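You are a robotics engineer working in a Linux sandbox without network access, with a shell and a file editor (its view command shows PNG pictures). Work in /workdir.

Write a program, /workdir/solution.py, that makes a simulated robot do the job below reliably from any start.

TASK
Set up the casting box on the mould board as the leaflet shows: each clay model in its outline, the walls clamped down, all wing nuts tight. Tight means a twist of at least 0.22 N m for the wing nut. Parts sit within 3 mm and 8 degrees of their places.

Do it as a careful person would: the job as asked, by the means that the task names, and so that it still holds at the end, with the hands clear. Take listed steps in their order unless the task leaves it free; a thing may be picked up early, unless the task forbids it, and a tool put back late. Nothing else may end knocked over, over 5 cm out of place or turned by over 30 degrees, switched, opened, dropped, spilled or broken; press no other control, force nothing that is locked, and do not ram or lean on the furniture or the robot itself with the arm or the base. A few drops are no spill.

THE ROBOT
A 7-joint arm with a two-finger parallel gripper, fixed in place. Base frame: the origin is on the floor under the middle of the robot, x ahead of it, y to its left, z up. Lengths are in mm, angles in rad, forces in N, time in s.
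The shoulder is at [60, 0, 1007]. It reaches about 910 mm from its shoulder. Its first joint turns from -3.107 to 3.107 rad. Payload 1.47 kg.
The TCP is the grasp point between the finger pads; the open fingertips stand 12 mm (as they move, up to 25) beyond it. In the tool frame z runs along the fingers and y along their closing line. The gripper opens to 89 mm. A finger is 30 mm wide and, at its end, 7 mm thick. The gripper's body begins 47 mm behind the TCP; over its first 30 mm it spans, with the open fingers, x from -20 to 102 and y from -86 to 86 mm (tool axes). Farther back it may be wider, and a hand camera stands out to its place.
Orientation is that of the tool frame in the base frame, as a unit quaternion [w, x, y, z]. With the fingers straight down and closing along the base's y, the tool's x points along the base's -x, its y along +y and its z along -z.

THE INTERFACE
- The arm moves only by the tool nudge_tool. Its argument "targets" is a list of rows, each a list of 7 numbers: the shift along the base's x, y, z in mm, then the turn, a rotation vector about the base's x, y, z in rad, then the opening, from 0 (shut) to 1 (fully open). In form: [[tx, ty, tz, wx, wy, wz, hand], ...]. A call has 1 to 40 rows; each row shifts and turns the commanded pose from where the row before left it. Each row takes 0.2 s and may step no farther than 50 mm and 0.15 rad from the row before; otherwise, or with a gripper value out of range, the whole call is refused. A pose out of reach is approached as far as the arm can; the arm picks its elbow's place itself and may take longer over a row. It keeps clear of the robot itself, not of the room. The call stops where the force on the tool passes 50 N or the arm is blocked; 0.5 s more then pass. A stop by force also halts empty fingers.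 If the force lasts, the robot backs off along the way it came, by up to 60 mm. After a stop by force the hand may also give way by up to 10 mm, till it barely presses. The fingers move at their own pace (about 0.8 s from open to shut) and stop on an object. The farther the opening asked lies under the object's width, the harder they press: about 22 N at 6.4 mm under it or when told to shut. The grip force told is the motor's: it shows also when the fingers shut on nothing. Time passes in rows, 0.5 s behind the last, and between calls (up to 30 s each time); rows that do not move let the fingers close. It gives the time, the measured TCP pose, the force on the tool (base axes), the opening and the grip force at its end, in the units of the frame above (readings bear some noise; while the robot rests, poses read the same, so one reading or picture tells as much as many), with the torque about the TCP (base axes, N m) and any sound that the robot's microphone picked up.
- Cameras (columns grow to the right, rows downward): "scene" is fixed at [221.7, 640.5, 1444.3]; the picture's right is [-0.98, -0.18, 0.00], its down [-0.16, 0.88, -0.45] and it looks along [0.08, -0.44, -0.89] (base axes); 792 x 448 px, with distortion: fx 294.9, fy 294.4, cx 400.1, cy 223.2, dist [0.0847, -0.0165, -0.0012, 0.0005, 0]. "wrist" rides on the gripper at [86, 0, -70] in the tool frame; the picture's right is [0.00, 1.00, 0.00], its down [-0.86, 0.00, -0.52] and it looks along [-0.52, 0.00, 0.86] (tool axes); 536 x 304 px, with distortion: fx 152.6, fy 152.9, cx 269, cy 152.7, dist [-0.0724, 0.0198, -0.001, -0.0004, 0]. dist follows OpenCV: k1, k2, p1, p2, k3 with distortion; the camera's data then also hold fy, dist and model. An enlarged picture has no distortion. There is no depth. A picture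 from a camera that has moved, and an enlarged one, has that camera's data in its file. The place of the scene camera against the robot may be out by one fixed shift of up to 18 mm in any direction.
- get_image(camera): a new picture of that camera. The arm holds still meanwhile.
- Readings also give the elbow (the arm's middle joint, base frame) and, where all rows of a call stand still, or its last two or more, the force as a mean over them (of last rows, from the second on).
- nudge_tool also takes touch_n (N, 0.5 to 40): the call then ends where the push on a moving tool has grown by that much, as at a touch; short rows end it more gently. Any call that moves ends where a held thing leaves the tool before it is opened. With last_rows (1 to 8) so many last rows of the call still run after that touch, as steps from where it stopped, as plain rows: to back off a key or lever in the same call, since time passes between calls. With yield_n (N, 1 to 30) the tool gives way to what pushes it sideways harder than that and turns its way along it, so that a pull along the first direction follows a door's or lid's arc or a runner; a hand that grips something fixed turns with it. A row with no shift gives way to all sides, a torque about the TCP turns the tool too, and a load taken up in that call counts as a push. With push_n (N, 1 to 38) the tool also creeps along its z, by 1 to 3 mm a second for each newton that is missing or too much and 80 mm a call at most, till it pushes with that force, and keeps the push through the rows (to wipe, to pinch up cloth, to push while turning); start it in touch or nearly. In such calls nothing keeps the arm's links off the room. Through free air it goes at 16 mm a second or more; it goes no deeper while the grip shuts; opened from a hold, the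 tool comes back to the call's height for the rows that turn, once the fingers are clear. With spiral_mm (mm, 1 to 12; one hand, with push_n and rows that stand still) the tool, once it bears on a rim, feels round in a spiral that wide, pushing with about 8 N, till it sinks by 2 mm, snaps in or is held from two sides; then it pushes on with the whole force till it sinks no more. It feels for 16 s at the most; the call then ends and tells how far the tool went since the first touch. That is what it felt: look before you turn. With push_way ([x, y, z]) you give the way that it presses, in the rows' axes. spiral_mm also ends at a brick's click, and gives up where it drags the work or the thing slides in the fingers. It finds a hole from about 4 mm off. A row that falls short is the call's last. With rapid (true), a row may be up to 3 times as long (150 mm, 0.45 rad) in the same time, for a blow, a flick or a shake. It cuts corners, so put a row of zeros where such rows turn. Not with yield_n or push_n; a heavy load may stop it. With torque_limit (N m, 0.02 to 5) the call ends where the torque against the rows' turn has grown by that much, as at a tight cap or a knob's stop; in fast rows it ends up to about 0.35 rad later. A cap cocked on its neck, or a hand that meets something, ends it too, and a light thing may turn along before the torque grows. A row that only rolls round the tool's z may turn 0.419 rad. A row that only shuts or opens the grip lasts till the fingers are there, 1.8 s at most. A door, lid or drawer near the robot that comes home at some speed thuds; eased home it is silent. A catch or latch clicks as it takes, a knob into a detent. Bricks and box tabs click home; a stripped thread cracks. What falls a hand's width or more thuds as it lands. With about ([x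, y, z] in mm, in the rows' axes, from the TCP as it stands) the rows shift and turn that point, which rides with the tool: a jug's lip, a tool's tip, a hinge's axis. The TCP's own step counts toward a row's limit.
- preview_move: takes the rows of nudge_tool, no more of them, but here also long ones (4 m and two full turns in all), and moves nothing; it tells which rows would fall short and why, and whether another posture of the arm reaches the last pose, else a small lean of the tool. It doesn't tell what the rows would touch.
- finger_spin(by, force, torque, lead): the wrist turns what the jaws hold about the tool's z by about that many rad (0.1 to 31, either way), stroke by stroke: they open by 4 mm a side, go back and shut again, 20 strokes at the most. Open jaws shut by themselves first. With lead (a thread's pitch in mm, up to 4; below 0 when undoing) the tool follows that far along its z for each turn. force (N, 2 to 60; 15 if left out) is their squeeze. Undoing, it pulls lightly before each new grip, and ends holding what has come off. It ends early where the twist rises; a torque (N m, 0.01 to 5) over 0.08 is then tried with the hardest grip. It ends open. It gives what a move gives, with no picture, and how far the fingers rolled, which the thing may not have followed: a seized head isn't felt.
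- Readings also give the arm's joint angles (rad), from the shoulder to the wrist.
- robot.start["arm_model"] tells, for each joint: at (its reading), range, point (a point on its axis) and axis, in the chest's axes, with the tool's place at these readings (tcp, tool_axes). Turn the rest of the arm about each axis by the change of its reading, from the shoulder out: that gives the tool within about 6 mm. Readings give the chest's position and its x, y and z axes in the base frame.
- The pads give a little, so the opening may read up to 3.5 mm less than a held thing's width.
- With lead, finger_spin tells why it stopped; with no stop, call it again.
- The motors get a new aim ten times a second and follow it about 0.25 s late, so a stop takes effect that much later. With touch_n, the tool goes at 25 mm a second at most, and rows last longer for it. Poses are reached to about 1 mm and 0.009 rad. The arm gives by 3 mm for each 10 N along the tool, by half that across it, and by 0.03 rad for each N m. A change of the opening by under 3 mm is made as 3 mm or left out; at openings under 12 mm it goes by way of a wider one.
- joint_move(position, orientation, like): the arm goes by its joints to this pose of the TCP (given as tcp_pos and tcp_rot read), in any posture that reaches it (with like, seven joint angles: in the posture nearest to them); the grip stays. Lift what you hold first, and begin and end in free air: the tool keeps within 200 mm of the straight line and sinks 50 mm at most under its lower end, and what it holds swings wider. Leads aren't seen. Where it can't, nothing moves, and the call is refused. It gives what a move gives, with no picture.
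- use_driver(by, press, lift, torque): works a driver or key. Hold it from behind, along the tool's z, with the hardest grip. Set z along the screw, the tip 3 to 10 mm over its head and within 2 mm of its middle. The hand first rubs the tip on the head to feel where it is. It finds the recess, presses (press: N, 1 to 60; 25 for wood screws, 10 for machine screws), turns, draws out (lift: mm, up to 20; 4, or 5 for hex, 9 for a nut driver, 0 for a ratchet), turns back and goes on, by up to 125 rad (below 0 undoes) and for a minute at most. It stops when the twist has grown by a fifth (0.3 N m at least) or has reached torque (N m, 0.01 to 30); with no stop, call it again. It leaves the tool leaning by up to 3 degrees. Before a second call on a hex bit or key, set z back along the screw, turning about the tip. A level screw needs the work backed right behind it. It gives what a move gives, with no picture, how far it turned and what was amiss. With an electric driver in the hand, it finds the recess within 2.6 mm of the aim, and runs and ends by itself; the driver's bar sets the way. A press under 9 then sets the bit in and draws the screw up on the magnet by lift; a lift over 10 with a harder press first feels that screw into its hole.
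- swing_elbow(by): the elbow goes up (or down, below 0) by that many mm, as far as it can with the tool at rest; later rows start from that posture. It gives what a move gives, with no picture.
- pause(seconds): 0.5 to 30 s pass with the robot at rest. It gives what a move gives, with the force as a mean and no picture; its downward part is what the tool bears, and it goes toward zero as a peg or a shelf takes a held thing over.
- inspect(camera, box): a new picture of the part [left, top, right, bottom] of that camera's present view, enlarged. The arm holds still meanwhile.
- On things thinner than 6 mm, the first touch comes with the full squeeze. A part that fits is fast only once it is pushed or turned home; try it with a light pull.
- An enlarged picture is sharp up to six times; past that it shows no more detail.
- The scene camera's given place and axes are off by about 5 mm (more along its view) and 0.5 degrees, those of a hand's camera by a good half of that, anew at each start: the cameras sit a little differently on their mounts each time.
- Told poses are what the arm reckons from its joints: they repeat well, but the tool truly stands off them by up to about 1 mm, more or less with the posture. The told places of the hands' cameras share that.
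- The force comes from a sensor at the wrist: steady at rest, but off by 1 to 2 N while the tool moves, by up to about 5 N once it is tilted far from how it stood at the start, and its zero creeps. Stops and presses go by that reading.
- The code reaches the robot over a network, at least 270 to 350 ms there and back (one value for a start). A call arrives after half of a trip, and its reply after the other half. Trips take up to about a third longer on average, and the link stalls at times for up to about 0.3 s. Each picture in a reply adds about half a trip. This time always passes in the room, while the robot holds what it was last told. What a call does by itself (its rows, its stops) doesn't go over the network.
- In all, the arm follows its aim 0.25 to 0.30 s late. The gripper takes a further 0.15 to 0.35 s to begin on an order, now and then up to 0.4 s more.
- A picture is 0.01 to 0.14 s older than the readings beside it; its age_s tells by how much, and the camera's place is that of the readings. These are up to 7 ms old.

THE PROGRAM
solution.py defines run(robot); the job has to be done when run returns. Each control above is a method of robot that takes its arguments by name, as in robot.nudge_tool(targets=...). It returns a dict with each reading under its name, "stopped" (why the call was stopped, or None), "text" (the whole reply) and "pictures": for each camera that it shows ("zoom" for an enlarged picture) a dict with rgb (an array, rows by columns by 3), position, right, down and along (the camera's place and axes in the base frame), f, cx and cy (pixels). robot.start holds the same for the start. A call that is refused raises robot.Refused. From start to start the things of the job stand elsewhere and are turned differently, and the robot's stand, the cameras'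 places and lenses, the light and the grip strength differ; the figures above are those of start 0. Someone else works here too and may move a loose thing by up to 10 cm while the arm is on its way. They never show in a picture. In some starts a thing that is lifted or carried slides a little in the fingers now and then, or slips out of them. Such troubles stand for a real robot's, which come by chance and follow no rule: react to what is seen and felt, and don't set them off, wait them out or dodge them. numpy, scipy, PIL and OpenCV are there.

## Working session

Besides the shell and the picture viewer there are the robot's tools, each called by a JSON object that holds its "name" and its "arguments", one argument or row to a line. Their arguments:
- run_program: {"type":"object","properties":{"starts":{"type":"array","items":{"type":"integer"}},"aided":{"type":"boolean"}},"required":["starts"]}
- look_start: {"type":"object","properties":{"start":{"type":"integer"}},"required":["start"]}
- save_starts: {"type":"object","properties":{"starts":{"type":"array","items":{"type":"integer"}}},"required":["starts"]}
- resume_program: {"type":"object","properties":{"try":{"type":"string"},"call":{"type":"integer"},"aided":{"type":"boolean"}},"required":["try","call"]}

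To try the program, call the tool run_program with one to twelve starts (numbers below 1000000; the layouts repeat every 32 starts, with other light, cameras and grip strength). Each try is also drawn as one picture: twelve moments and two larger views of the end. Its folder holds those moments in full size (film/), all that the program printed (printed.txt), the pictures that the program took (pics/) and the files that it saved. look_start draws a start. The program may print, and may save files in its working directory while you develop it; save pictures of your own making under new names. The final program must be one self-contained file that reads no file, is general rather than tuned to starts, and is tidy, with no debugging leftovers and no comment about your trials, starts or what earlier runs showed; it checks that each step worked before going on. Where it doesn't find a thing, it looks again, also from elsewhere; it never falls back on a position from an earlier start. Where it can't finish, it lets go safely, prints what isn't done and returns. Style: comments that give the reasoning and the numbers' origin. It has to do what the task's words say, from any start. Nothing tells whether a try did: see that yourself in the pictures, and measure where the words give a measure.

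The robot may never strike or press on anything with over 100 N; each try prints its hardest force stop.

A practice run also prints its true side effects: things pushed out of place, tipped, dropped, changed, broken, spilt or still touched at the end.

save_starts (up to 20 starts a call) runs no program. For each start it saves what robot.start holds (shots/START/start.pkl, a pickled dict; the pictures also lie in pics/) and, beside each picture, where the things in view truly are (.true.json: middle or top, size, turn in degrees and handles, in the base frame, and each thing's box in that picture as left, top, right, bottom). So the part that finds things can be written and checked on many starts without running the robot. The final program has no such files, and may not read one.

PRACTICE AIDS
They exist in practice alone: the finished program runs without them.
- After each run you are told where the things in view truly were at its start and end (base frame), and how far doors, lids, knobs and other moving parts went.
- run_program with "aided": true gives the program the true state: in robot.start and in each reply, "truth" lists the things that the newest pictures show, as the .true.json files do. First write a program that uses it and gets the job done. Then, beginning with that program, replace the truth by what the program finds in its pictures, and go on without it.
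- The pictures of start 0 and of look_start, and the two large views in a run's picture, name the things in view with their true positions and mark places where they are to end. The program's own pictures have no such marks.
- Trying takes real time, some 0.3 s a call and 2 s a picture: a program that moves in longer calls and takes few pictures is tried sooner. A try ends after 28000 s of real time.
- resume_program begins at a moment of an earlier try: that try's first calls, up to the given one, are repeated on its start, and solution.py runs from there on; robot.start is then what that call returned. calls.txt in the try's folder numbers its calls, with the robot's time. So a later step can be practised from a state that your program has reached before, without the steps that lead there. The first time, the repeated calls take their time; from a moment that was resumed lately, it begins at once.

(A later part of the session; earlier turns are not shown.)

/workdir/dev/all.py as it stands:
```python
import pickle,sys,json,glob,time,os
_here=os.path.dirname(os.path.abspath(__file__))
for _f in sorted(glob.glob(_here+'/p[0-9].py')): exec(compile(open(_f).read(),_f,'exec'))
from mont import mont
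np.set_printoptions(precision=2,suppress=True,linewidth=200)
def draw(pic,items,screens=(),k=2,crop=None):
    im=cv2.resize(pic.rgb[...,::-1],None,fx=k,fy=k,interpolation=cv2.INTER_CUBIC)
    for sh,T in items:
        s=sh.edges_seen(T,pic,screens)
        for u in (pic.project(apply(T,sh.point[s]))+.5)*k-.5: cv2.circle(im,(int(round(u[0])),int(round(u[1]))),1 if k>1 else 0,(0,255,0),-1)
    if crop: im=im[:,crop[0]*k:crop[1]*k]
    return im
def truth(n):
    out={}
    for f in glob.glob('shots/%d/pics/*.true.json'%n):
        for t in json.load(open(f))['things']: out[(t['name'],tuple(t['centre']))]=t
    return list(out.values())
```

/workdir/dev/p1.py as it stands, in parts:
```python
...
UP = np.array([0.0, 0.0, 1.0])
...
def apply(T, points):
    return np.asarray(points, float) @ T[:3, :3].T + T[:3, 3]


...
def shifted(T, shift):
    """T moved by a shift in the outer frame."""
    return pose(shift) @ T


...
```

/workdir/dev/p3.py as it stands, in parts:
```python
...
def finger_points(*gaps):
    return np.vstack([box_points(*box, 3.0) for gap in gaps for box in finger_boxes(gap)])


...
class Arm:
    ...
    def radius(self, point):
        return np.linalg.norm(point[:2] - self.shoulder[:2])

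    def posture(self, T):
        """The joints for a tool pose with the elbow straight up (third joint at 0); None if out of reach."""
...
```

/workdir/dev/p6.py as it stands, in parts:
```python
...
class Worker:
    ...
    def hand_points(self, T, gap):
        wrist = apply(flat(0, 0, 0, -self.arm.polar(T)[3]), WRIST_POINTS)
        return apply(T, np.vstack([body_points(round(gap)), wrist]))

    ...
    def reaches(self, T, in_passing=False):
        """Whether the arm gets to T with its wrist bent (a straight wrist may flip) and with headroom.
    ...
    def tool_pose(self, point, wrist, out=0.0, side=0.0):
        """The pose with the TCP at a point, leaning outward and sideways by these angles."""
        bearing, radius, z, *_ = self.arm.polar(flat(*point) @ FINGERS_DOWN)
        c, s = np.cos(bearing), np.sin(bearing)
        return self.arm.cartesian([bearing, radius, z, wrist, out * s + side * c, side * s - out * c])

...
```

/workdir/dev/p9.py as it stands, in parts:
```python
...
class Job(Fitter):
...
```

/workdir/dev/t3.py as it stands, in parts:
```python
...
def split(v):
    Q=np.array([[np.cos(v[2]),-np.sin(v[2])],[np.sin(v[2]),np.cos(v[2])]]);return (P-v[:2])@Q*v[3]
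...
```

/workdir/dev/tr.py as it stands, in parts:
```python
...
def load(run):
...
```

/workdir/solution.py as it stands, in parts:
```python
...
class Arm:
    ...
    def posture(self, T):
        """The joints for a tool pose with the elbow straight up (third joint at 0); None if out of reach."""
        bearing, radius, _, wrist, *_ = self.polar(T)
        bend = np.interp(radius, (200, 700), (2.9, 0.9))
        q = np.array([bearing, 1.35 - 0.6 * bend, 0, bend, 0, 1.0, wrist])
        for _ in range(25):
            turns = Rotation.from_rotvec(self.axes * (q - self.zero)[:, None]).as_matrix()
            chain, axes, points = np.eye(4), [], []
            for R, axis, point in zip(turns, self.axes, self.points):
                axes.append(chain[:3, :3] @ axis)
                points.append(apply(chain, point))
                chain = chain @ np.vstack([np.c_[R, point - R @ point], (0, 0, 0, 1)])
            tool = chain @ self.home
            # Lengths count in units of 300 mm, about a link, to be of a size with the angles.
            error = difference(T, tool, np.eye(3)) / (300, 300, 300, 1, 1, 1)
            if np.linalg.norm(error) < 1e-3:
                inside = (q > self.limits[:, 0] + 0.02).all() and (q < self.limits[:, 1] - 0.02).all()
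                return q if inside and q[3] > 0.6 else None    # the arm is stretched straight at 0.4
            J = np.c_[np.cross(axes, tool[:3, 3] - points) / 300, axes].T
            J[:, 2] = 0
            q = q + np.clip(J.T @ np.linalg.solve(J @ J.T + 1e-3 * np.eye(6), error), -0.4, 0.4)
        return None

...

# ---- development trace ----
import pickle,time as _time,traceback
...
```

{"name": "run_program", "arguments": {
  "starts": [96,97,98,99,100,101]
}}

```text
start 96: the program ran to its end; ended at 1871 s after 550 calls; force stops 0; side effects: none; picture: runs/043_start96/film.png
truly, at the start (base frame, mm): owl model middle [584.0, 12.0, 749.0], turned 142.0 degrees; bear model middle [745.0, -110.0, 749.0], turned -47.0 degrees; pig model middle [723.0, -30.0, 748.0], turned -159.0 degrees; paw model middle [540.0, 106.0, 748.0], turned 149.0 degrees; heart model middle [720.0, 152.0, 748.0], turned 90.0 degrees; leaf model middle [812.0, 155.0, 748.0], turned 11.0 degrees; long mould wall middle [217.0, 506.0, 772.0], turned -22.0 degrees; short mould wall middle [183.0, 421.0, 772.0], turned -22.0 degrees; clamp bar middle [394.0, 695.0, 746.0], turned -40.0 degrees; long mould wall middle [234.0, 549.0, 772.0], turned -22.0 degrees; short mould wall middle [200.0, 464.0, 772.0], turned -22.0 degrees; clamp bar middle [328.0, 671.0, 746.0], turned -42.0 degrees; thick washer middle [601.0, 162.0, 744.0], turned -74.0 degrees; thick washer middle [631.0, -85.0, 744.0], turned 66.0 degrees; thick washer middle [663.0, 25.0, 744.0], turned -113.0 degrees; thick washer middle [816.0, 2.0, 744.0], turned -112.0 degrees
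truly, at the end (base frame, mm): owl model middle [433.0, 377.0, 767.0], turned -45.0 degrees; bear model middle [476.0, 334.0, 767.0], turned -45.0 degrees; pig model middle [518.0, 292.0, 766.0], turned -45.0 degrees; paw model middle [388.0, 331.0, 766.0], turned -45.0 degrees; heart model middle [429.0, 288.0, 766.0], turned -46.0 degrees; leaf model middle [472.0, 247.0, 766.0], turned -45.0 degrees; long mould wall middle [504.0, 363.0, 778.0], turned 135.0 degrees; short mould wall middle [524.0, 241.0, 778.0], turned -135.0 degrees; clamp bar middle [417.0, 785.0, 746.0], turned -36.0 degrees; long mould wall middle [402.0, 261.0, 778.0], turned 135.0 degrees; short mould wall middle [382.0, 383.0, 778.0], turned -135.0 degrees; clamp bar middle [523.0, 241.0, 810.0], turned 45.0 degrees; thick washer middle [601.0, 162.0, 744.0], turned -74.0 degrees; thick washer middle [631.0, -85.0, 744.0], turned 66.0 degrees; thick washer middle [663.0, 25.0, 744.0], turned -113.0 degrees; thick washer middle [816.0, 2.0, 744.0], turned -112.0 degrees
Trying again: the bar slipped out of the fingers.
Trying again: the bar can't be taken where it lies.
Trying again: the bar can't be taken where it lies.
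Trying again: the bar can't be taken where it lies.
Trying again: the bar can't be taken where it lies.
Trying again: the bar can't be taken where it lies.
Trying again: the bar can't be taken where it lies.
Trying again: the bar can't be taken where it lies.
Trying again: the bar can't be taken where it lies.
Trying again: the bar can't be taken where it lies.
Trying again: the bar can't be taken where it lies.
Trying again: the bar can't be taken where it lies.
Trying again: the bar can't be taken where it lies.
Trying again: the bar can't be taken where it lies.
Trying again: the bar can't be taken where it lies.
Trying again: the bar can't be taken where it lies.
Trying again: the bar can't be taken where it lies.
Trying again: the bar can't be taken where it lies.
Trying again: the bar can't be taken where it lies.
Trying again: the bar can't be taken where it lies.
Trying again: the bar can't be taken where it lies.
Stopped, because the bar can't be taken where it lies. Not done: placing 1 x bar, placing 4 x washer, placing 4 x nut, tightening the nuts.

start 97: the program ran to its end; ended at 2079 s after 838 calls; force stops 0; side effects: none; picture: runs/043_start97/film.png
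truly, at the start (base frame, mm): owl model middle [416.0, 81.0, 749.0], turned -141.0 degrees; bear model middle [699.0, 56.0, 749.0], turned -72.0 degrees; pig model middle [630.0, 213.0, 748.0], turned -163.0 degrees; paw model middle [499.0, 238.0, 748.0], turned 119.0 degrees; heart model middle [736.0, 243.0, 748.0], turned -163.0 degrees; leaf model middle [612.0, 296.0, 748.0], turned -153.0 degrees; long mould wall middle [84.0, 565.0, 772.0], turned -50.0 degrees; short mould wall middle [13.0, 505.0, 772.0], turned -50.0 degrees; clamp bar middle [377.0, 601.0, 746.0], turned -48.0 degrees; long mould wall middle [119.0, 594.0, 772.0], turned -50.0 degrees; short mould wall middle [49.0, 535.0, 772.0], turned -50.0 degrees; clamp bar middle [178.0, 629.0, 746.0], turned 133.0 degrees; thick washer middle [523.0, -2.0, 744.0], turned -139.0 degrees; thick washer middle [286.0, 170.0, 744.0], turned -63.0 degrees; thick washer middle [342.0, 110.0, 744.0], turned 162.0 degrees; thick washer middle [695.0, 149.0, 744.0], turned -140.0 degrees
truly, at the end (base frame, mm): owl model middle [327.0, 412.0, 767.0], turned -45.0 degrees; bear model middle [369.0, 370.0, 767.0], turned -45.0 degrees; pig model middle [412.0, 328.0, 766.0], turned -45.0 degrees; paw model middle [282.0, 367.0, 766.0], turned -45.0 degrees; heart model middle [324.0, 323.0, 766.0], turned -45.0 degrees; leaf model middle [367.0, 282.0, 766.0], turned 134.0 degrees; long mould wall middle [296.0, 296.0, 778.0], turned -45.0 degrees; short mould wall middle [277.0, 418.0, 778.0], turned -135.0 degrees; clamp bar middle [418.0, 276.0, 810.0], turned -135.0 degrees; long mould wall middle [398.0, 397.0, 778.0], turned -45.0 degrees; short mould wall middle [418.0, 276.0, 778.0], turned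 -135.0 degrees; clamp bar middle [276.0, 418.0, 810.0], turned 45.0 degrees; thick washer middle [333.0, 193.0, 820.0], turned -14.0 degrees; thick washer middle [360.0, 501.0, 820.0], turned -45.0 degrees; thick washer middle [193.0, 334.0, 820.0], turned -155.0 degrees; thick washer middle [501.0, 359.0, 820.0], turned -89.0 degrees
Trying again: the jaws shut to 0 mm, the washer measures 22.
Trying again: the nut slipped out of the fingers.
The casting box is set up and clamped.

start 98: the program ran to its end; ended at 2934 s after 1157 calls; force stops 0; side effects: none; picture: runs/043_start98/film.png
truly, at the start (base frame, mm): owl model middle [487.0, 111.0, 749.0], turned 149.0 degrees; bear model middle [715.0, -83.0, 749.0], turned -35.0 degrees; pig model middle [763.0, 46.0, 748.0], turned 100.0 degrees; paw model middle [685.0, 9.0, 748.0], turned -71.0 degrees; heart model middle [726.0, 335.0, 748.0], turned -65.0 degrees; leaf model middle [615.0, 255.0, 748.0], turned 46.0 degrees; long mould wall middle [131.0, 552.0, 772.0], turned -53.0 degrees; short mould wall middle [58.0, 496.0, 772.0], turned -53.0 degrees; clamp bar middle [281.0, 731.0, 746.0], turned -127.0 degrees; long mould wall middle [167.0, 580.0, 772.0], turned -53.0 degrees; short mould wall middle [94.0, 524.0, 772.0], turned -53.0 degrees; clamp bar middle [428.0, 621.0, 746.0], turned -36.0 degrees; thick washer middle [645.0, 307.0, 744.0], turned 127.0 degrees; thick washer middle [771.0, 153.0, 744.0], turned 112.0 degrees; thick washer middle [491.0, 45.0, 744.0], turned -40.0 degrees; thick washer middle [661.0, 179.0, 744.0], turned -162.0 degrees
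truly, at the end (base frame, mm): owl model middle [398.0, 412.0, 767.0], turned -45.0 degrees; bear model middle [440.0, 370.0, 767.0], turned -45.0 degrees; pig model middle [482.0, 327.0, 766.0], turned -45.0 degrees; paw model middle [353.0, 368.0, 766.0], turned -45.0 degrees; heart model middle [394.0, 324.0, 766.0], turned -45.0 degrees; leaf model middle [437.0, 282.0, 766.0], turned 135.0 degrees; long mould wall middle [366.0, 296.0, 778.0], turned 135.0 degrees; short mould wall middle [347.0, 418.0, 778.0], turned -135.0 degrees; clamp bar middle [347.0, 418.0, 810.0], turned 45.0 degrees; long mould wall middle [468.0, 398.0, 778.0], turned -45.0 degrees; short mould wall middle [488.0, 276.0, 778.0], turned -135.0 degrees; clamp bar middle [488.0, 277.0, 810.0], turned -135.0 degrees; thick washer middle [404.0, 193.0, 820.0], turned 60.0 degrees; thick washer middle [264.0, 334.0, 820.0], turned 16.0 degrees; thick washer middle [571.0, 360.0, 820.0], turned -110.0 degrees; wing nut middle [571.0, 359.0, 834.0], turned -35.0 degrees
Trying again: the jaws shut to 0 mm, the bear measures 46.
Trying again: the short wall doesn't sit in the jaws as it should.
Trying again: the short wall touched down too early.
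Trying again: the bar slipped out of the fingers.
Trying again: the nut slipped out of the fingers.
Trying again: the arm fell short.
Trying again: the arm fell short.
Trying again: the nut has turned in the fingers.
The casting box is set up and clamped.

start 99: the program ran to its end; ended at 2315 s after 923 calls; force stops 0; side effects: none; picture: runs/043_start99/film.png
truly, at the start (base frame, mm): owl model middle [578.0, 116.0, 749.0], turned -29.0 degrees; bear model middle [523.0, 45.0, 749.0], turned 112.0 degrees; pig model middle [851.0, 92.0, 748.0], turned -54.0 degrees; paw model middle [663.0, 17.0, 748.0], turned 63.0 degrees; heart model middle [743.0, 80.0, 748.0], turned -42.0 degrees; leaf model middle [823.0, 306.0, 748.0], turned 100.0 degrees; long mould wall middle [181.0, 470.0, 772.0], turned -51.0 degrees; short mould wall middle [110.0, 412.0, 772.0], turned -51.0 degrees; clamp bar middle [382.0, 626.0, 746.0], turned 126.0 degrees; long mould wall middle [216.0, 499.0, 772.0], turned -51.0 degrees; short mould wall middle [145.0, 441.0, 772.0], turned -51.0 degrees; clamp bar middle [294.0, 579.0, 746.0], turned -55.0 degrees; thick washer middle [446.0, -8.0, 744.0], turned -159.0 degrees; thick washer middle [726.0, -116.0, 744.0], turned -129.0 degrees; thick washer middle [608.0, -68.0, 744.0], turned -130.0 degrees; thick washer middle [617.0, 356.0, 744.0], turned 174.0 degrees
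truly, at the end (base frame, mm): owl model middle [397.0, 342.0, 767.0], turned -45.0 degrees; bear model middle [440.0, 299.0, 767.0], turned -45.0 degrees; pig model middle [482.0, 256.0, 766.0], turned -45.0 degrees; paw model middle [353.0, 296.0, 766.0], turned -45.0 degrees; heart model middle [394.0, 253.0, 766.0], turned -45.0 degrees; leaf model middle [437.0, 211.0, 766.0], turned 135.0 degrees; long mould wall middle [366.0, 225.0, 778.0], turned 135.0 degrees; short mould wall middle [347.0, 347.0, 778.0], turned -135.0 degrees; clamp bar middle [347.0, 346.0, 810.0], turned 45.0 degrees; long mould wall middle [468.0, 327.0, 778.0], turned 135.0 degrees; short mould wall middle [487.0, 205.0, 778.0], turned -135.0 degrees; clamp bar middle [488.0, 206.0, 810.0], turned -135.0 degrees; thick washer middle [572.0, 289.0, 820.0], turned -125.0 degrees; thick washer middle [404.0, 122.0, 820.0], turned -94.0 degrees; thick washer middle [264.0, 263.0, 820.0], turned -3.0 degrees; thick washer middle [431.0, 430.0, 820.0], turned 179.0 degrees
Trying again: the nut slipped out of the fingers.
The casting box is set up and clamped.

start 100: the program ran to its end; ended at 2319 s after 934 calls; force stops 0; side effects: none; picture: runs/043_start100/film.png
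truly, at the start (base frame, mm): owl model middle [258.0, -230.0, 749.0], turned 120.0 degrees; bear model middle [364.0, -259.0, 749.0], turned 51.0 degrees; pig model middle [461.0, -333.0, 748.0], turned 55.0 degrees; paw model middle [501.0, -207.0, 748.0], turned 30.0 degrees; heart model middle [617.0, -362.0, 748.0], turned -94.0 degrees; leaf model middle [227.0, -105.0, 748.0], turned -148.0 degrees; long mould wall middle [311.0, 352.0, 772.0], turned -89.0 degrees; short mould wall middle [219.0, 350.0, 772.0], turned -89.0 degrees; clamp bar middle [434.0, 390.0, 746.0], turned -101.0 degrees; long mould wall middle [357.0, 353.0, 772.0], turned -89.0 degrees; short mould wall middle [265.0, 351.0, 772.0], turned -89.0 degrees; clamp bar middle [564.0, 273.0, 746.0], turned -76.0 degrees; thick washer middle [622.0, 69.0, 744.0], turned -34.0 degrees; thick washer middle [599.0, -103.0, 744.0], turned 72.0 degrees; thick washer middle [374.0, -350.0, 744.0], turned -111.0 degrees; thick washer middle [633.0, -58.0, 744.0], turned -2.0 degrees
truly, at the end (base frame, mm): owl model middle [422.0, 111.0, 767.0], turned -90.0 degrees; bear model middle [422.0, 50.0, 767.0], turned -90.0 degrees; pig model middle [422.0, -9.0, 766.0], turned -90.0 degrees; paw model middle [359.0, 110.0, 766.0], turned -90.0 degrees; heart model middle [356.0, 51.0, 766.0], turned -90.0 degrees; leaf model middle [358.0, -9.0, 766.0], turned -90.0 degrees; long mould wall middle [318.0, 50.0, 778.0], turned -90.0 degrees; short mould wall middle [389.0, 150.0, 778.0], turned -180.0 degrees; clamp bar middle [391.0, 150.0, 810.0], turned -180.0 degrees; long mould wall middle [462.0, 51.0, 778.0], turned -90.0 degrees; short mould wall middle [391.0, -50.0, 778.0], turned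 180.0 degrees; clamp bar middle [390.0, -49.0, 810.0], turned 180.0 degrees; thick washer middle [507.0, 150.0, 820.0], turned 11.0 degrees; thick washer middle [272.0, -49.0, 820.0], turned -59.0 degrees; thick washer middle [272.0, 150.0, 820.0], turned -178.0 degrees; wing nut middle [508.0, -50.0, 834.0], turned -27.0 degrees
Trying again: the jaws shut to 0 mm, the pig measures 47.
The casting box is set up and clamped.

start 101: the program ran to its end; ended at 2277 s after 953 calls; force stops 0; side effects: none; picture: runs/043_start101/film.png
truly, at the start (base frame, mm): owl model middle [662.0, -322.0, 749.0], turned -150.0 degrees; bear model middle [384.0, -467.0, 749.0], turned -123.0 degrees; pig model middle [341.0, -295.0, 748.0], turned -130.0 degrees; paw model middle [622.0, -114.0, 748.0], turned -103.0 degrees; heart model middle [474.0, -345.0, 748.0], turned 49.0 degrees; leaf model middle [376.0, -406.0, 748.0], turned -101.0 degrees; long mould wall middle [369.0, 254.0, 772.0], turned -92.0 degrees; short mould wall middle [277.0, 257.0, 772.0], turned -92.0 degrees; clamp bar middle [517.0, 267.0, 746.0], turned 98.0 degrees; long mould wall middle [415.0, 253.0, 772.0], turned -92.0 degrees; short mould wall middle [323.0, 256.0, 772.0], turned -92.0 degrees; clamp bar middle [684.0, 329.0, 746.0], turned 101.0 degrees; thick washer middle [368.0, -222.0, 744.0], turned -98.0 degrees; thick washer middle [635.0, -28.0, 744.0], turned 115.0 degrees; thick washer middle [553.0, -304.0, 744.0], turned 102.0 degrees; thick washer middle [443.0, -419.0, 744.0], turned -141.0 degrees
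truly, at the end (base frame, mm): owl model middle [473.0, 10.0, 767.0], turned -90.0 degrees; bear model middle [473.0, -50.0, 767.0], turned -90.0 degrees; pig model middle [472.0, -110.0, 766.0], turned -90.0 degrees; paw model middle [408.0, 10.0, 766.0], turned -90.0 degrees; heart model middle [407.0, -49.0, 766.0], turned -89.0 degrees; leaf model middle [409.0, -110.0, 766.0], turned -90.0 degrees; long mould wall middle [368.0, -50.0, 778.0], turned 90.0 degrees; short mould wall middle [441.0, 50.0, 778.0], turned 180.0 degrees; clamp bar middle [441.0, -150.0, 810.0], turned 0.0 degrees; long mould wall middle [512.0, -50.0, 778.0], turned 90.0 degrees; short mould wall middle [441.0, -150.0, 778.0], turned -180.0 degrees; clamp bar middle [441.0, 50.0, 810.0], turned 0.0 degrees; thick washer middle [323.0, 50.0, 820.0], turned -8.0 degrees; thick washer middle [558.0, 50.0, 820.0], turned 151.0 degrees; thick washer middle [558.0, -149.0, 820.0], turned 144.0 degrees; thick washer middle [323.0, -150.0, 820.0], turned -102.0 degrees
Trying again: the short wall slipped out of the fingers.
Trying again: the washer slipped out of the fingers.
Trying again: the nut slipped out of the fingers.
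The casting box is set up and clamped.
```

```bash
cd /workdir && grep -n "bar" runs/043_start96/log.txt | head -40 | cut -c1-260; cat dev/lh.sh; cat dev/t_m.py; cat dev/mkres.py
```

```text
98: 237  562 locate bar True [328.3 670.9 745.5] moved 0.7 lean 0 merit [1.11, 0.66] r 722
100: 244  580   FAILED the bar slipped out of the fingers
102: 254  602 locate bar True [327.7 668.7 744.8] moved 3.6 lean 11 ASKEW merit [1.38, 1.3] r 720
104: 263  633 pick bar w 25.5 gap 24.1 play 5.0 polar [-1.24, -0.0, -0.0] J3 0.03
108: 277  668 locate bar True [124.  658.4 745.5] moved 0.5 lean 0 merit [1.37, 1.36] r 661
109: 282  686 pick bar w 24.0 gap 24.1 play 7.0 polar [1.39, -0.0, 0.0] J3 -0.25
113: 289  707  sits bar True [-0.2 -0.  -0.1  0.1 -0.1  0.2] sup 1.00
114: 289  707 == installed bar
115: 291  712 locate bar True [416.8 785.6 745.5] moved 92.5 lean 0 merit [1.15, 0.44] r 863
116: 291  712  shove bar False [416.8 785.6 745.5]
117: 291  712   FAILED the bar can't be taken where it lies
119: 301  757 locate bar True [417.3 786.4 745.5] moved 1.0 lean 0 merit [1.35, 1.11] r 864
121: 305  772  shove bar False [417.3 786.4 745.5]
122: 305  772   FAILED the bar can't be taken where it lies
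124: 315  821 locate bar True [417.6 786.4 745.1] moved 1.0 lean 7 ASKEW merit [1.35, 1.09] r 864
126: 318  833   FAILED the bar can't be taken where it lies
128: 328  882 locate bar True [417.7 786.5 744.7] moved 0.4 lean 7 ASKEW merit [1.35, 1.1] r 864
130: 332  895   FAILED the bar can't be taken where it lies
132: 342  942 locate bar True [417.5 786.4 745.5] moved 0.8 lean 7 ASKEW merit [1.35, 1.1] r 864
134: 345  953   FAILED the bar can't be taken where it lies
136: 355  997 locate bar True [417.7 786.2 745.4] moved 0.3 lean 7 ASKEW merit [1.35, 1.1] r 864
138: 359 1010   FAILED the bar can't be taken where it lies
140: 369 1056 locate bar True [418.  786.9 745.5] moved 0.3 lean 0 merit [1.35, 1.1] r 864
142: 372 1068  shove bar False [418.  786.9 745.5]
143: 372 1068   FAILED the bar can't be taken where it lies
145: 382 1115 locate bar True [417.2 786.4 745.6] moved 0.3 lean 7 ASKEW merit [1.35, 1.1] r 864
147: 386 1128   FAILED the bar can't be taken where it lies
149: 396 1173 locate bar True [417.5 786.3 745.5] moved 0.3 lean 7 ASKEW merit [1.35, 1.09] r 864
151: 399 1185   FAILED the bar can't be taken where it lies
153: 409 1231 locate bar True [417.5 786.5 744.9] moved 0.7 lean 8 ASKEW merit [1.35, 1.1] r 864
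155: 413 1244   FAILED the bar can't be taken where it lies
157: 423 1290 locate bar True [417.7 786.5 745.1] moved 0.3 lean 7 ASKEW merit [1.34, 1.09] r 864
159: 426 1301   FAILED the bar can't be taken where it lies
161: 436 1348 locate bar True [417.7 786.5 745.5] moved 0.8 lean 0 merit [1.35, 1.1] r 864
163: 440 1362  shove bar False [417.7 786.5 745.5]
164: 440 1362   FAILED the bar can't be taken where it lies
166: 450 1410 locate bar True [417.7 786.4 745.5] moved 0.1 lean 0 merit [1.35, 1.1] r 864
168: 453 1422  shove bar False [417.7 786.4 745.5]
169: 453 1422   FAILED the bar can't be taken where it lies
171: 463 1469 locate bar True [417.6 786.1 746.2] moved 0.8 lean 7 ASKEW merit [1.35, 1.1] r 864
# sh dev/lh.sh RUN FROM TO : very compact log
awk -v a=$2 -v b=$3 '$1>=a && $1<=b' runs/$1/log.txt | grep -vE " lower -?[0-9]| hold | seated | sits | cal |survey" | sed -E 's/^ *([0-9]+) +[0-9]+ /\1 /; s/ polar.*//; s/ r [0-9]+$//; s/(stood \[[^]]*\]).*/\1/; s/the commanded pose is now the measured one//; s/nudge_tool//; s/ +/ /g; s/([0-9][0-9])\.[0-9]([] ])/\1\2/g' | cut -c1-130
from tr import *
run=sys.argv[1];a,b=map(int,sys.argv[2:4])
tr=load(run)
ims=[label(s['rgb'][...,::-1].copy(),s['call']) for s in tr['shots'] if a<=s['call']<=b]
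print(len(ims))
sheet(ims[:12],3)
"""python3 dev/mkres.py RUN KEY [extra.py] : builds solution.py that resumes from a saved state"""
import sys,pickle,base64,re,subprocess,glob
run,key=sys.argv[1],sys.argv[2]
tr=pickle.load(open(f'runs/{run}/trace.pkl','rb'))
st=next(l for l in tr['locates'] if l[0]>=int(key));key=st[0];print('resume at',key);base=next(r[5:] for r in sorted(glob.glob('runs/*'+run[3:]))[::-1] if r[5:]<=run and 'survey' in pickle.load(open(r+'/trace.pkl','rb'))['states']);s0=pickle.load(open(f'runs/{base}/trace.pkl','rb'))['states']['survey'];st={**s0,**st[2]}
sys.path.insert(0,'dev');import tr as TR;st['white']=TR.load(base)['shots'][0]['white']
blob=base64.b64encode(pickle.dumps(st)).decode()
src=f'''
import base64
_ST=pickle.loads(base64.b64decode("{blob}"))
def _restore(robot):
    j=Job.__new__(Job);j.arm=Arm(robot);s=_ST
    j.pictures={{k:dict(v,rgb=np.zeros((304,536,3) if k=='wrist' else (448,792,3),np.uint8)) for k,v in s['pictures'].items()}}
    j.mount,j.correction,j.ceiling=s['mount'],s['c'],s['ceiling'];j.held=j.hold=j.width=None;j.white=s['white'];j.elbow_play=.3;j.shaken=True
    j.bench=Bench(s['B'],j.arm.shoulder)
    for k,T,pl in s['things']:
        t=Thing(k,T);t.placed=pl;j.bench.things.append(t);t.askew=bool(not pl and k in KIT and j.bench.on_board(t))
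    j.bench.rack=[(RACK,T) for T in s['rack']];j.bench.ground=s['ground'];j.arm.aim=s['aim'];j.arm.hand=s['hand']
    _S['calls']={key if key!='survey' else 0}
    return j
def _main(j): j.assemble(KIT);j.clamp();j.persist(j.review)
def _run(robot):
    try: _main(_restore(robot))
    except Failed as e: print('Not done:',e)
'''
if len(sys.argv)>3: src+=open(sys.argv[3]).read()
parts=''.join(open(f).read() for f in sorted(glob.glob('dev/p[0-9].py')))
open('solution.py','w').write(parts+open('dev/dbg.py').read()+src)
subprocess.run('python3 -c "import solution"',shell=True)
```

View /workdir/runs/043_start96/film.png

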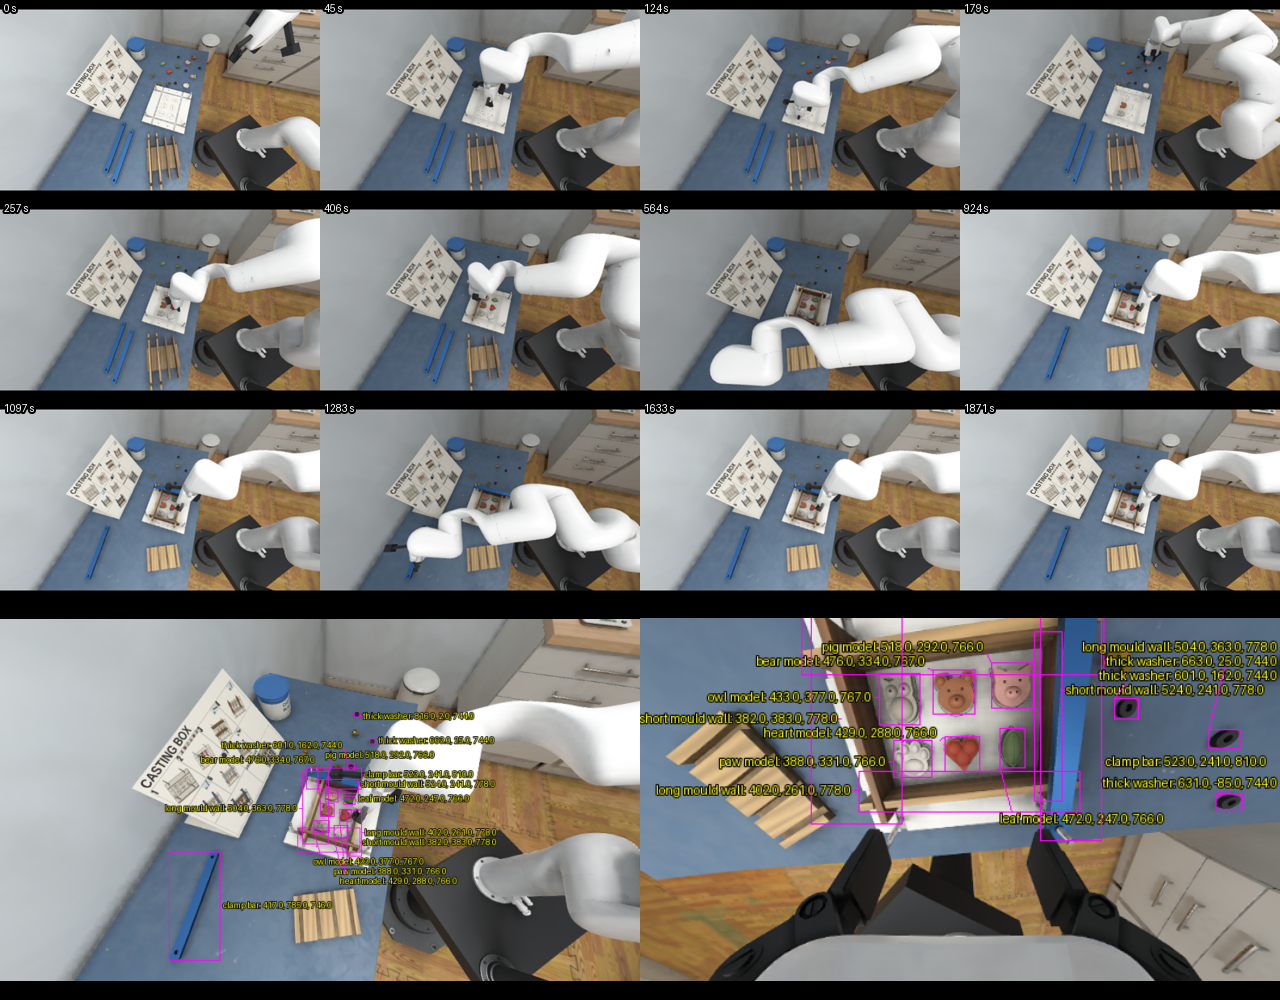

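```bash
cd /workdir && cat > dev/t_reach.py <<'E'
from tr import *
class R: pass
r=R();r.start=pickle.load(open('shots/0/start.pkl','rb'));r.Refused=KeyError
j=Job(r)
for wrist in (0,np.pi/2,-np.pi/2,2.7):
  for out in np.arange(0,1.3,0.15):
    best=None
    for rad in range(650,1100,4):
        p=j.arm.shoulder+[rad*np.cos(.3),rad*np.sin(.3),0];p[2]=760
        T=j.tool_pose(p,wrist,out)
        f=apply(T,finger_points(0));T=shifted(T,UP*(742-f[:,2].min()));f=apply(T,finger_points(0))
        if j.reaches(T): best=(rad,round(j.arm.radius(f[f[:,2].argmin()])),j.arm.posture(T).round(2).tolist(),round(j.hand_points(T,0)[:,2].min()-740))
    print('%.1f %.2f'%(wrist,out),best)
E
python3 dev/t_reach.py; grep -n "BAR_THICK\|WASHER_THICK\|MODEL_THICK" dev/p2.py | head -4; cat dev/p7.py
```

```text
0.0 0.00 (718, 702, [0.3, 1.23, 0.0, 0.69, 0.0, 1.22, -0.0], 44)
0.0 0.15 (754, 742, [0.3, 1.24, 0.0, 0.69, 0.0, 1.05, -0.0], 44)
0.0 0.30 (790, 782, [0.3, 1.31, 0.0, 0.62, 0.0, 0.91, -0.0], 43)
0.0 0.45 (818, 814, [0.3, 1.33, 0.0, 0.65, 0.0, 0.71, -0.0], 41)
0.0 0.60 (842, 843, [0.3, 1.38, 0.0, 0.64, 0.0, 0.52, -0.0], 38)
0.0 0.75 None
0.0 0.90 None
0.0 1.05 None
0.0 1.20 None
1.6 0.00 (718, 718, [0.3, 1.22, 0.0, 0.69, 0.0, 1.22, 1.57], 44)
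1.6 0.15 (754, 751, [0.3, 1.24, 0.0, 0.7, 0.0, 1.05, 1.57], 42)
1.6 0.30 (790, 791, [0.3, 1.32, 0.0, 0.62, 0.0, 0.91, 1.57], 38)
1.6 0.45 (818, 822, [0.3, 1.34, 0.0, 0.64, 0.0, 0.71, 1.57], 34)
1.6 0.60 (842, 850, [0.3, 1.4, 0.0, 0.62, 0.0, 0.52, 1.57], 29)
1.6 0.75 None
1.6 0.90 None
1.6 1.05 None
1.6 1.20 None
-1.6 0.00 (718, 718, [0.3, 1.23, 0.0, 0.69, 0.0, 1.22, -1.57], 44)
-1.6 0.15 (754, 751, [0.3, 1.25, 0.0, 0.69, 0.0, 1.05, -1.57], 42)
-1.6 0.30 (790, 791, [0.3, 1.32, 0.0, 0.62, 0.0, 0.91, -1.57], 38)
-1.6 0.45 (818, 822, [0.3, 1.34, 0.0, 0.64, 0.0, 0.71, -1.57], 34)
-1.6 0.60 (842, 850, [0.3, 1.4, 0.0, 0.62, 0.0, 0.52, -1.57], 29)
-1.6 0.75 None
-1.6 0.90 None
-1.6 1.05 None
-1.6 1.20 None
2.7 0.00 (718, 732, [0.3, 1.22, 0.0, 0.69, 0.0, 1.22, 2.7], 44)
2.7 0.15 (754, 740, [0.3, 1.24, 0.0, 0.7, 0.0, 1.05, 2.7], 43)
2.7 0.30 (790, 780, [0.3, 1.31, 0.0, 0.62, 0.0, 0.91, 2.7], 41)
2.7 0.45 (818, 813, [0.3, 1.33, 0.0, 0.65, 0.0, 0.71, 2.7], 38)
2.7 0.60 (842, 841, [0.3, 1.38, 0.0, 0.64, 0.0, 0.52, 2.7], 26)
2.7 0.75 None
2.7 0.90 None
2.7 1.05 None
2.7 1.20 None
11:MODEL_THICK, WALL_HEIGHT, BAR_THICK, WASHER_THICK = 12.0, 52.0, 12.0, 8.0
55:    return Shape([(outline, 0, BAR_THICK)], [(s * STUD_Y, 0, BAR_THICK, 4.75, 1) for s in (1, -1)],
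77:SHAPES = {name: Shape([(p, 0, MODEL_THICK) for p in pieces]) for name, (_, pieces) in MODELS.items()}
82:    "washer": Shape([(oval(0, 0, 11), 0, WASHER_THICK)], [(0, 0, WASHER_THICK, 4.6, 1), (0, 0, 0, 4.6, -1)],


# ---------------------------------------------------------------------------
# Knowing where things are.
# ---------------------------------------------------------------------------
RACK_FLOOR = 6.0    # the walls stand that far above the table
AS_LAID_OUT, ON_TABLE, ANY_LEVEL = range(3)    # how a thing that is looked for may lie
# How much of a part has to show its colour. Brass glints, and a washer is small and has a hole.
COLOUR_SHARE = {**dict.fromkeys(KIT, 0.55), "washer": 0.35, "nut": 0.15}
# The table is surveyed in tiles of 430 x 340 mm round the board; the second set lies across the first's seams.
TILE_HALF = (215, 170)
TILES = ([(0, 250), (-400, 250), (-400, -60), (0, -60), (400, -60), (400, 280)],
         [(500, 100), (250, -100), (250, 150), (200, 300), (-200, 300), (-250, 100), (-250, -100), (-520, 100)])
# Large things are identified first, so that parts of them aren't taken for small ones.
SURVEY_ORDER = (["leaflet"], ["tub"], ["bar"], ["long wall"], ["short wall"], list(MODELS), ["nut"], ["washer"])


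class Finder(Worker):
    def find_board(self):
        """Finds the board, and from several views of it the hand camera's true place."""
        arm = self.arm
        arm.set_gap(FULL_GAP)
        # The arm may start above the ceiling, with its wrist at the end stop and its elbow to one side.
        height = min(arm.T[2, 3], self.ceiling - 295)
        self.rise(height - arm.T[2, 3])
        arm.straighten(self.tool_pose(arm.T[:3, 3], 0))
        score, board = max((spot_board(Picture(data), arm.shoulder, 800) for data in self.pictures.values()),
                           key=lambda found: found[0])
        for bearing in (0.3, 1.0, -0.4, 1.7):
            if score > 0.6:
                self.bench = Bench(board, arm.shoulder)
                self.go_to_view(board[:3, 3], 260, out=0.12)
                guesses = [board @ flat(0, 0, z, yaw + half) for z in range(-24, 25, 12)
                           for yaw in np.radians(range(-4, 5, 2)) for half in (0, np.pi)]
                picture = self.look(box(OUTLINES.point, board, 36))
                fit = fit_outlines(picture, guesses, 36)
                if fit.support > 0.7:
                    return self.calibrate(picture, fit.T)
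            # The arm may hide the board: look again, with both cameras, with the arm elsewhere.
            arm.move(arm.cartesian([bearing, 380, height, 0, 0, 0]))
            views = [Picture(arm.robot.get_image(camera=name)["pictures"][name]) for name in self.pictures]
            score, board = max((spot_board(view, arm.shoulder, 800) for view in views), key=lambda found: found[0])
        raise Failed("the mould board wasn't found")

    def calibrate(self, picture, board):
        pictures, boards, self.white = [picture], [board], white_of(picture, board)
        board = flat(*board[:3, 3], yaw_of(board))
        self.bench = Bench(board, self.arm.shoulder)
        sideways = unit(np.cross(UP, board[:3, 3] - self.arm.shoulder))
        # Turning the wrist shows the camera's offset, leaning its height, and going sideways its roll.
        for shift, wrist, out, side in ((0, 2.3, 0, 0), (0, 1.1, 0, 0.3), (140, 0, 0.1, 0), (0, 0, 0.4, 0),
                                        (-140, 0, 0.1, 0), (0, -1.1, 0, -0.3), (0, -2.3, 0, 0), (0, 0, -0.15, 0)):
            T = self.view_pose(board[:3, 3] + shift * sideways, 215, wrist, out, side)
            if not self.reaches(T):
                continue
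            with contextlib.suppress(NoWay):
                self.travel(T)
                picture = self.look(box(OUTLINES.point, board, 12))
                fit = fit_outlines(picture, [shifted(board, UP * z) for z in (-5, 0, 5)], 15)
                if fit.support > 0.7:
                    pictures.append(picture)
                    boards.append(fit.T)
        self.correction, board, scatter = calibrate(pictures, boards)
        if len(pictures) < 4 or scatter > 0.8:
            raise Failed("the views of the board don't agree")
        self.bench = Bench(board, self.arm.shoulder)

    def missing(self):
        wanted = {"leaflet": 1, "tub": 1, **{kind: len(places) for kind, places in KIT.items()}}
        kinds = [thing.kind for thing in self.bench.things]
        return [kind for kind, count in wanted.items() for _ in range(count - kinds.count(kind))]

    def levels(self, kind, where):
        """The heights at which a kind of thing is looked for."""
        table, board = self.bench.table, self.bench.board[2, 3]
        levels = [table + RACK_FLOOR] * ("wall" in kind) + [table]
        if where == ANY_LEVEL and kind in KIT:
            levels += {board, board + KIT[kind][0][2, 3] + THREAD_START * (kind == "nut"),
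                       board + WALL_TOP * (kind == "short wall")}
        return levels

    def identify(self, pictures, frame, half, kinds, keep, least, where, without=None):
        """Things of these kinds that the pictures show beside the known ones, the clearest first."""
        bench, heights, found = self.bench, self.bench.heights(1, without), []
        for level in self.levels(kinds[0], where):
            search = Search(pictures, shifted(frame, UP * (level - frame[2, 3])), half, bench.screens(without))
            for kind, rests in itertools.product(kinds, (RESTS, FALLEN, AWKWARD)[:where + 1]):
                for merit, T, picture in search.find(kind, rests.get(kind, []), keep):
                    thing = Thing(kind, T, rests is AWKWARD)
                    buried = bench.on_board(thing) and level + 8 < bench.board[2, 3]
                    gap = heights.room(apply(T, thing.shape.point))
                    floating = gap > (RACK_FLOOR if on_edge(thing) else RELIEF) + 0.5
                    if "wall" in kind and rests is not RESTS:    # its few straight edges match in many ways
                        merit -= 0.1
                    if kind in KIT and colour_share(picture, kind, T, search.known) < COLOUR_SHARE[kind]:
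                        merit -= 0.35
                    # The tub's outline is so plain that a part of it is enough.
                    if merit > (0.55 if kind == "tub" else least) and not buried and not floating:
                        if self.is_genuine(thing, picture):
                            found.append((merit, thing))
        return [thing for _, thing in sorted(found, key=lambda f: -f[0])]

    def patches(self, pictures, frame, half, kind, without=None):
        bench, family = self.bench, kind.split()[-1]
        things = [t for t in bench.things if t is not without]
        alike = [t for t in things if t.kind.endswith(family) or t.kind not in KIT]    # the leaflet shows them all
        board, pegs, *studs = bench.fixtures
        table = Shape([(bench.ground, -1, 0)], step=2000), flat(0, 0, bench.table)
        return Patches(kind, pictures, frame, half, [table, board],
                       [(t.shape, t.T) for t in alike] + bench.rack * (family == "wall") + studs * (kind == "washer"),
                       [(t.shape, t.T) for t in things if t not in alike] + bench.rack + [pegs] + studs)

    def is_genuine(self, model, picture):
        """Whether a model is no empty outline, which shows its pegs, and is the right way up: a back shows holes.

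        Pegs and holes are darker than their surroundings by a tenth or more.
        """
        if model.kind not in MODELS:
            return True
        sight = unit(model.centre - picture.eye)
        for name in MODELS:
            place = self.bench.board @ KIT[name][0] @ flat(0, 0, 4)
            if (np.linalg.norm(np.cross(sight, place[:3, 3] - picture.eye)) < 8
                    and peg_tone(picture, name, place) < 0.94):
                return False
        if upright(model):
            return peg_tone(picture, model.kind, model.T @ OVERTURNED) > 0.88
        return not face_down(model) or peg_tone(picture, model.kind, model.T) < 0.88

    def survey(self, tiles, where=AS_LAID_OUT):
        """Looks the table over for whatever isn't on the bench's list."""
        bench, pictures, frame, half = self.bench, [], self.bench.board @ flat(0, 130, -BOARD_THICK), (660, 375)
        for x, y in tiles:
            tile = bench.board @ flat(x, y, -BOARD_THICK)
            with contextlib.suppress(NoWay):
                self.go_to_view(tile[:3, 3], 300, out=0.36)
                pictures.append(self.look(apply(tile, np.c_[rect(-1, 1, -1, 1) * TILE_HALF, np.zeros(4)])))
        if not pictures:
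            raise Failed("the camera can't be brought over the table")
        views = [plan_view(picture, coloured(picture, "table") - 0.5, frame, half, 5) for picture in pictures]
        y, x = np.nonzero(ndimage.binary_opening(sum(colour * seen ** 2 for colour, seen in views) > 0, iterations=4))
        bench.extend(apply(frame, 5 * np.c_[x, y, 0 * x] - (*half, 0)))
        for group in SURVEY_ORDER:
            missing = [kind for kind in self.missing() if kind in group]
            if missing:
                keep = 4 + 2 * missing.count(missing[0])
                for thing in self.identify(pictures, frame, half, sorted(set(missing)), keep, 0.72, where):
                    if thing.kind in self.missing() and self.fits_in(thing):
                        bench.things.append(thing)
                        bench.extend(apply(thing.T, thing.shape.vertices))
        for kind in set(self.missing()) & set(KIT) if where == ANY_LEVEL else []:
            for spot in self.patches(pictures, frame, half, kind).spots()[:1]:
                bench.things.append(Thing(kind, flat(*spot) @ pose(-SHAPES[kind].middle), askew=True))
        walls = [thing for thing in bench.loose() if "wall" in thing.kind]
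        if walls and not bench.rack:
            x, y, _ = np.mean([wall.centre for wall in walls], axis=0)
            bench.rack = [(RACK, flat(x, y, bench.table, yaw_of(walls[0].T)))]

    def fits_in(self, thing):
        """Whether a newly found thing has its place to itself."""
        x, y, _ = apply(inv(thing.T), self.bench.board[:3, 3])
        if thing.kind == "leaflet" and (-y < abs(x) or apply(inv(self.bench.board), thing.centre)[1] < 0):
            return False    # it stands behind the board and faces it; elsewhere a table's corner looks the same
        inner = apply(thing.T, thing.shape.middle + 0.8 * (thing.shape.point - thing.shape.middle))
        return not any(other.shape.holds(apply(inv(other.T), inner)).any() for other in self.bench.things)

    def locate(self, thing):
        """Brings a thing's pose up to date by a close look; if it has gone, by wider looks and from other sides."""
        frame, tried = flat(*thing.centre), []
        if not thing.askew and not thing.bad_grasps:
            wrist = wrap(self.arm.polar(thing.T @ FINGERS_DOWN)[3] + np.pi / 2, np.pi) if thing.long else 0.0
            self.go_to_view(thing.centre, 210 if thing.long else 150, wrist)
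            picture = self.look(box(thing.shape.vertices, thing.T, 22))
            half = [thing.shape.radius + 22] * 2
            for match in self.identify([picture], frame, half, [thing.kind], 4, 0.9, ON_TABLE, thing)[:1]:
                thing.T = match.T
                return True
        half = [thing.shape.radius + 160] * 2
        for wrist in (0, 1.5, -1.5):
            self.go_to_view(thing.centre, 260, wrist)
            picture = self.look(box(thing.shape.vertices, thing.T, 160))
            matches = self.identify([picture], frame, half, [thing.kind], 6, 0.8, ANY_LEVEL, thing)
            spots = self.patches([picture], frame, np.add(half, 100), thing.kind, thing).spots()
            for spot in [match.centre for match in matches[:1]] + spots[:2] + [thing.centre]:
                if all(np.linalg.norm(spot - other) > 20 for other in tried):
                    tried.append(spot)
                    if self.examine(thing, spot):
                        return True
        return False

    def examine(self, thing, spot):
        """Looks at a spot from three sides, which tells heights and tilts; says whether the thing lies there."""
        kind, shape, frame, pictures = thing.kind, thing.shape, flat(*spot), []
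        reach = np.array((70, 70, 45) if thing.long else (20, 20, 30))
        # The view ends 24 degrees beyond its aim, which is too little for a long thing.
        aim = spot + 50 * thing.long * unit((spot - self.bench.floor) * (1, 1, 0))
        for out, side in ((0, 0), (0.25, 0.35), (0.25, -0.35)):
            with contextlib.suppress(NoWay):
                self.go_to_view(aim, 240 if thing.long else 150, 0, out, side)
                pictures.append(self.look(box(np.zeros((1, 3)), frame, (shape.radius + 25, shape.radius + 25, 20))))
        if len(pictures) < 2:
            return False
        half, screens = reach[:2] + shape.radius + 15, self.bench.screens(thing)
        poses = [match.T for match in self.identify(pictures, frame, half, [kind], 4, 0.75, ANY_LEVEL, thing)[:4]]
        patches, found = self.patches(pictures, frame, half, kind, thing), []
        poses += [patches.fit(reach)] if patches.spots() else []
        # An outline hardly tells which way round a thing lies, so each is also tried turned over about its axes.
        for T, axis in itertools.product(poses, np.eye(4, 3)):
            fit = refine(shape, T @ turned(shape.middle, np.pi * axis), pictures, (3, 3, 3, 0.1, 0.1, 0.1),
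                         screens=screens)
            # The true thing gets 0.85 to 1.4, a look-alike up to 0.65. In a tie the upright one wins.
            merit = fit.support + patches.covered(fit.T).mean() / 2 + 0.02 * fit.T[2, 2]
            in_view = fit.count > len(shape.edges_from(apply(inv(fit.T), pictures[0].eye)))    # one full view's worth
            if in_view and fit.support > 0.45 and merit > 0.72 and self.is_genuine(Thing(kind, fit.T), pictures[0]):
                found.append((merit, fit.T))
        if found:
            self.lay(thing, max(found, key=lambda f: f[0])[1])
        return bool(found)

    def lay(self, thing, T):
        """Takes a freely fitted pose. That is good to 2.5 mm, so a rest within this distance is the true pose."""
        if thing.kind in TWO_FACED and T[2, 2] < 0:
            T = T @ turned(thing.shape.middle, (np.pi, 0, 0))
        thing.T = T
        levels = [level for level in self.levels(thing.kind, ANY_LEVEL) if -2.5 < thing.foot - level < 3.5]
        thing.let_go(T, (levels + [thing.foot])[0])
        moved = np.linalg.norm(apply(thing.T - T, thing.shape.vertices), axis=1).max()
        thing.askew = bool(moved > 2.5 + RELIEF * face_down(thing))
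        if thing.askew:
            thing.T = T

    def find(self, kind, near):
        """A loose thing of this kind, freshly located."""
        bench, surveys = self.bench, list(TILES)

        def rank(thing):
            """What has been missed twice waits for its fellows; what has fallen may be in their way, and goes first."""
            return (len(thing.bad_grasps) // 2, not thing.askew, not bench.on_board(thing), not upright(thing),
                    np.linalg.norm(thing.centre - near))

        while bench.loose(kind) or surveys:
            for thing in sorted(bench.loose(kind), key=rank)[:1]:
                if self.locate(thing):
                    return thing
                bench.things.remove(thing)
            if surveys:
                self.survey(surveys.pop(0), ANY_LEVEL)
        raise Failed(f"no {kind} is to be found")
```

```bash
cd /workdir && cat > dev/t_reach.py <<'E'
from tr import *
import solution
src=open('solution.py').read()
class R: pass
r=R();r.start=pickle.load(open('shots/0/start.pkl','rb'));r.Refused=KeyError
ns={};exec(src.split('# ---- development')[0].replace('q[3] > 0.6','q[3] > 0.42'),ns)
j=ns['Job'](r)
print(j.arm.limits.round(2).tolist())
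for wrist in (np.pi/2,):
  for out in np.arange(0.5,1.1,0.05):
    best={}
    for rad in range(650,1100,2):
        p=j.arm.shoulder+[rad*np.cos(.3),rad*np.sin(.3),0];p[2]=760
        T=j.tool_pose(p,wrist,out)
        f=apply(T,finger_points(0));T=shifted(T,UP*(752-f[:,2].min()));f=apply(T,finger_points(0))
        q=j.arm.posture(T)
        if q is not None:
            for lim in (0.6,0.5,0.42):
                if q[3]>lim: best[lim]=(round(j.arm.radius(f[f[:,2].argmin()])),q[5].round(2).item())
            if rad in(760,800): best[rad]=q[5].round(2).item()
    print('%.1f %.2f'%(wrist,out),best)
E
python3 dev/t_reach.py
```

```text
[[-3.05, 3.05], [-2.02, 2.06], [-3.05, 3.05], [-0.05, 3.16], [-3.05, 3.05], [-1.66, 3.11], [-3.05, 3.05]]
1.6 0.50 {0.6: (834, 0.67), 0.5: (836, 0.7), 0.42: (838, 0.75), 760: 0.33, 800: 0.48}
1.6 0.55 {0.6: (843, 0.6), 0.5: (845, 0.63), 0.42: (847, 0.69), 760: 0.24, 800: 0.38}
1.6 0.60 {0.6: (850, 0.52), 0.5: (854, 0.58), 0.42: (854, 0.58), 760: 0.15, 800: 0.28}
1.6 0.65 {0.6: (859, 0.47), 0.5: (861, 0.5), 0.42: (861, 0.5), 760: 0.06, 800: 0.19}
1.6 0.70 {0.6: (866, 0.41), 0.5: (868, 0.44), 0.42: (868, 0.44), 760: -0.03, 800: 0.1}
1.6 0.75 {0.6: (872, 0.33), 0.5: (874, 0.36), 0.42: (876, 0.4), 760: -0.11, 800: 0.01}
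1.6 0.80 {0.6: (877, 0.26), 0.5: (879, 0.29), 0.42: (881, 0.33), 760: -0.2, 800: -0.07}
1.6 0.85 {0.6: (882, 0.2), 0.5: (884, 0.23), 0.42: (884, 0.23), 760: -0.28, 800: -0.15}
1.6 0.90 {0.6: (885, 0.13), 0.5: (887, 0.15), 0.42: (889, 0.21), 760: -0.36, 800: -0.23}
1.6 0.95 {0.6: (888, 0.07), 0.5: (890, 0.1), 0.42: (890, 0.1), 760: -0.43, 800: -0.31}
1.6 1.00 {0.6: (889, -0.01), 0.5: (891, 0.02), 0.42: (893, 0.08), 760: -0.51, 800: -0.38}
1.6 1.05 {0.6: (888, -0.1), 0.5: (892, -0.04), 0.42: (892, -0.04), 760: -0.58, 800: -0.45}
1.6 1.10 {0.6: (889, -0.15), 0.5: (891, -0.12), 0.42: (891, -0.12), 760: -0.65, 800: -0.52}
```

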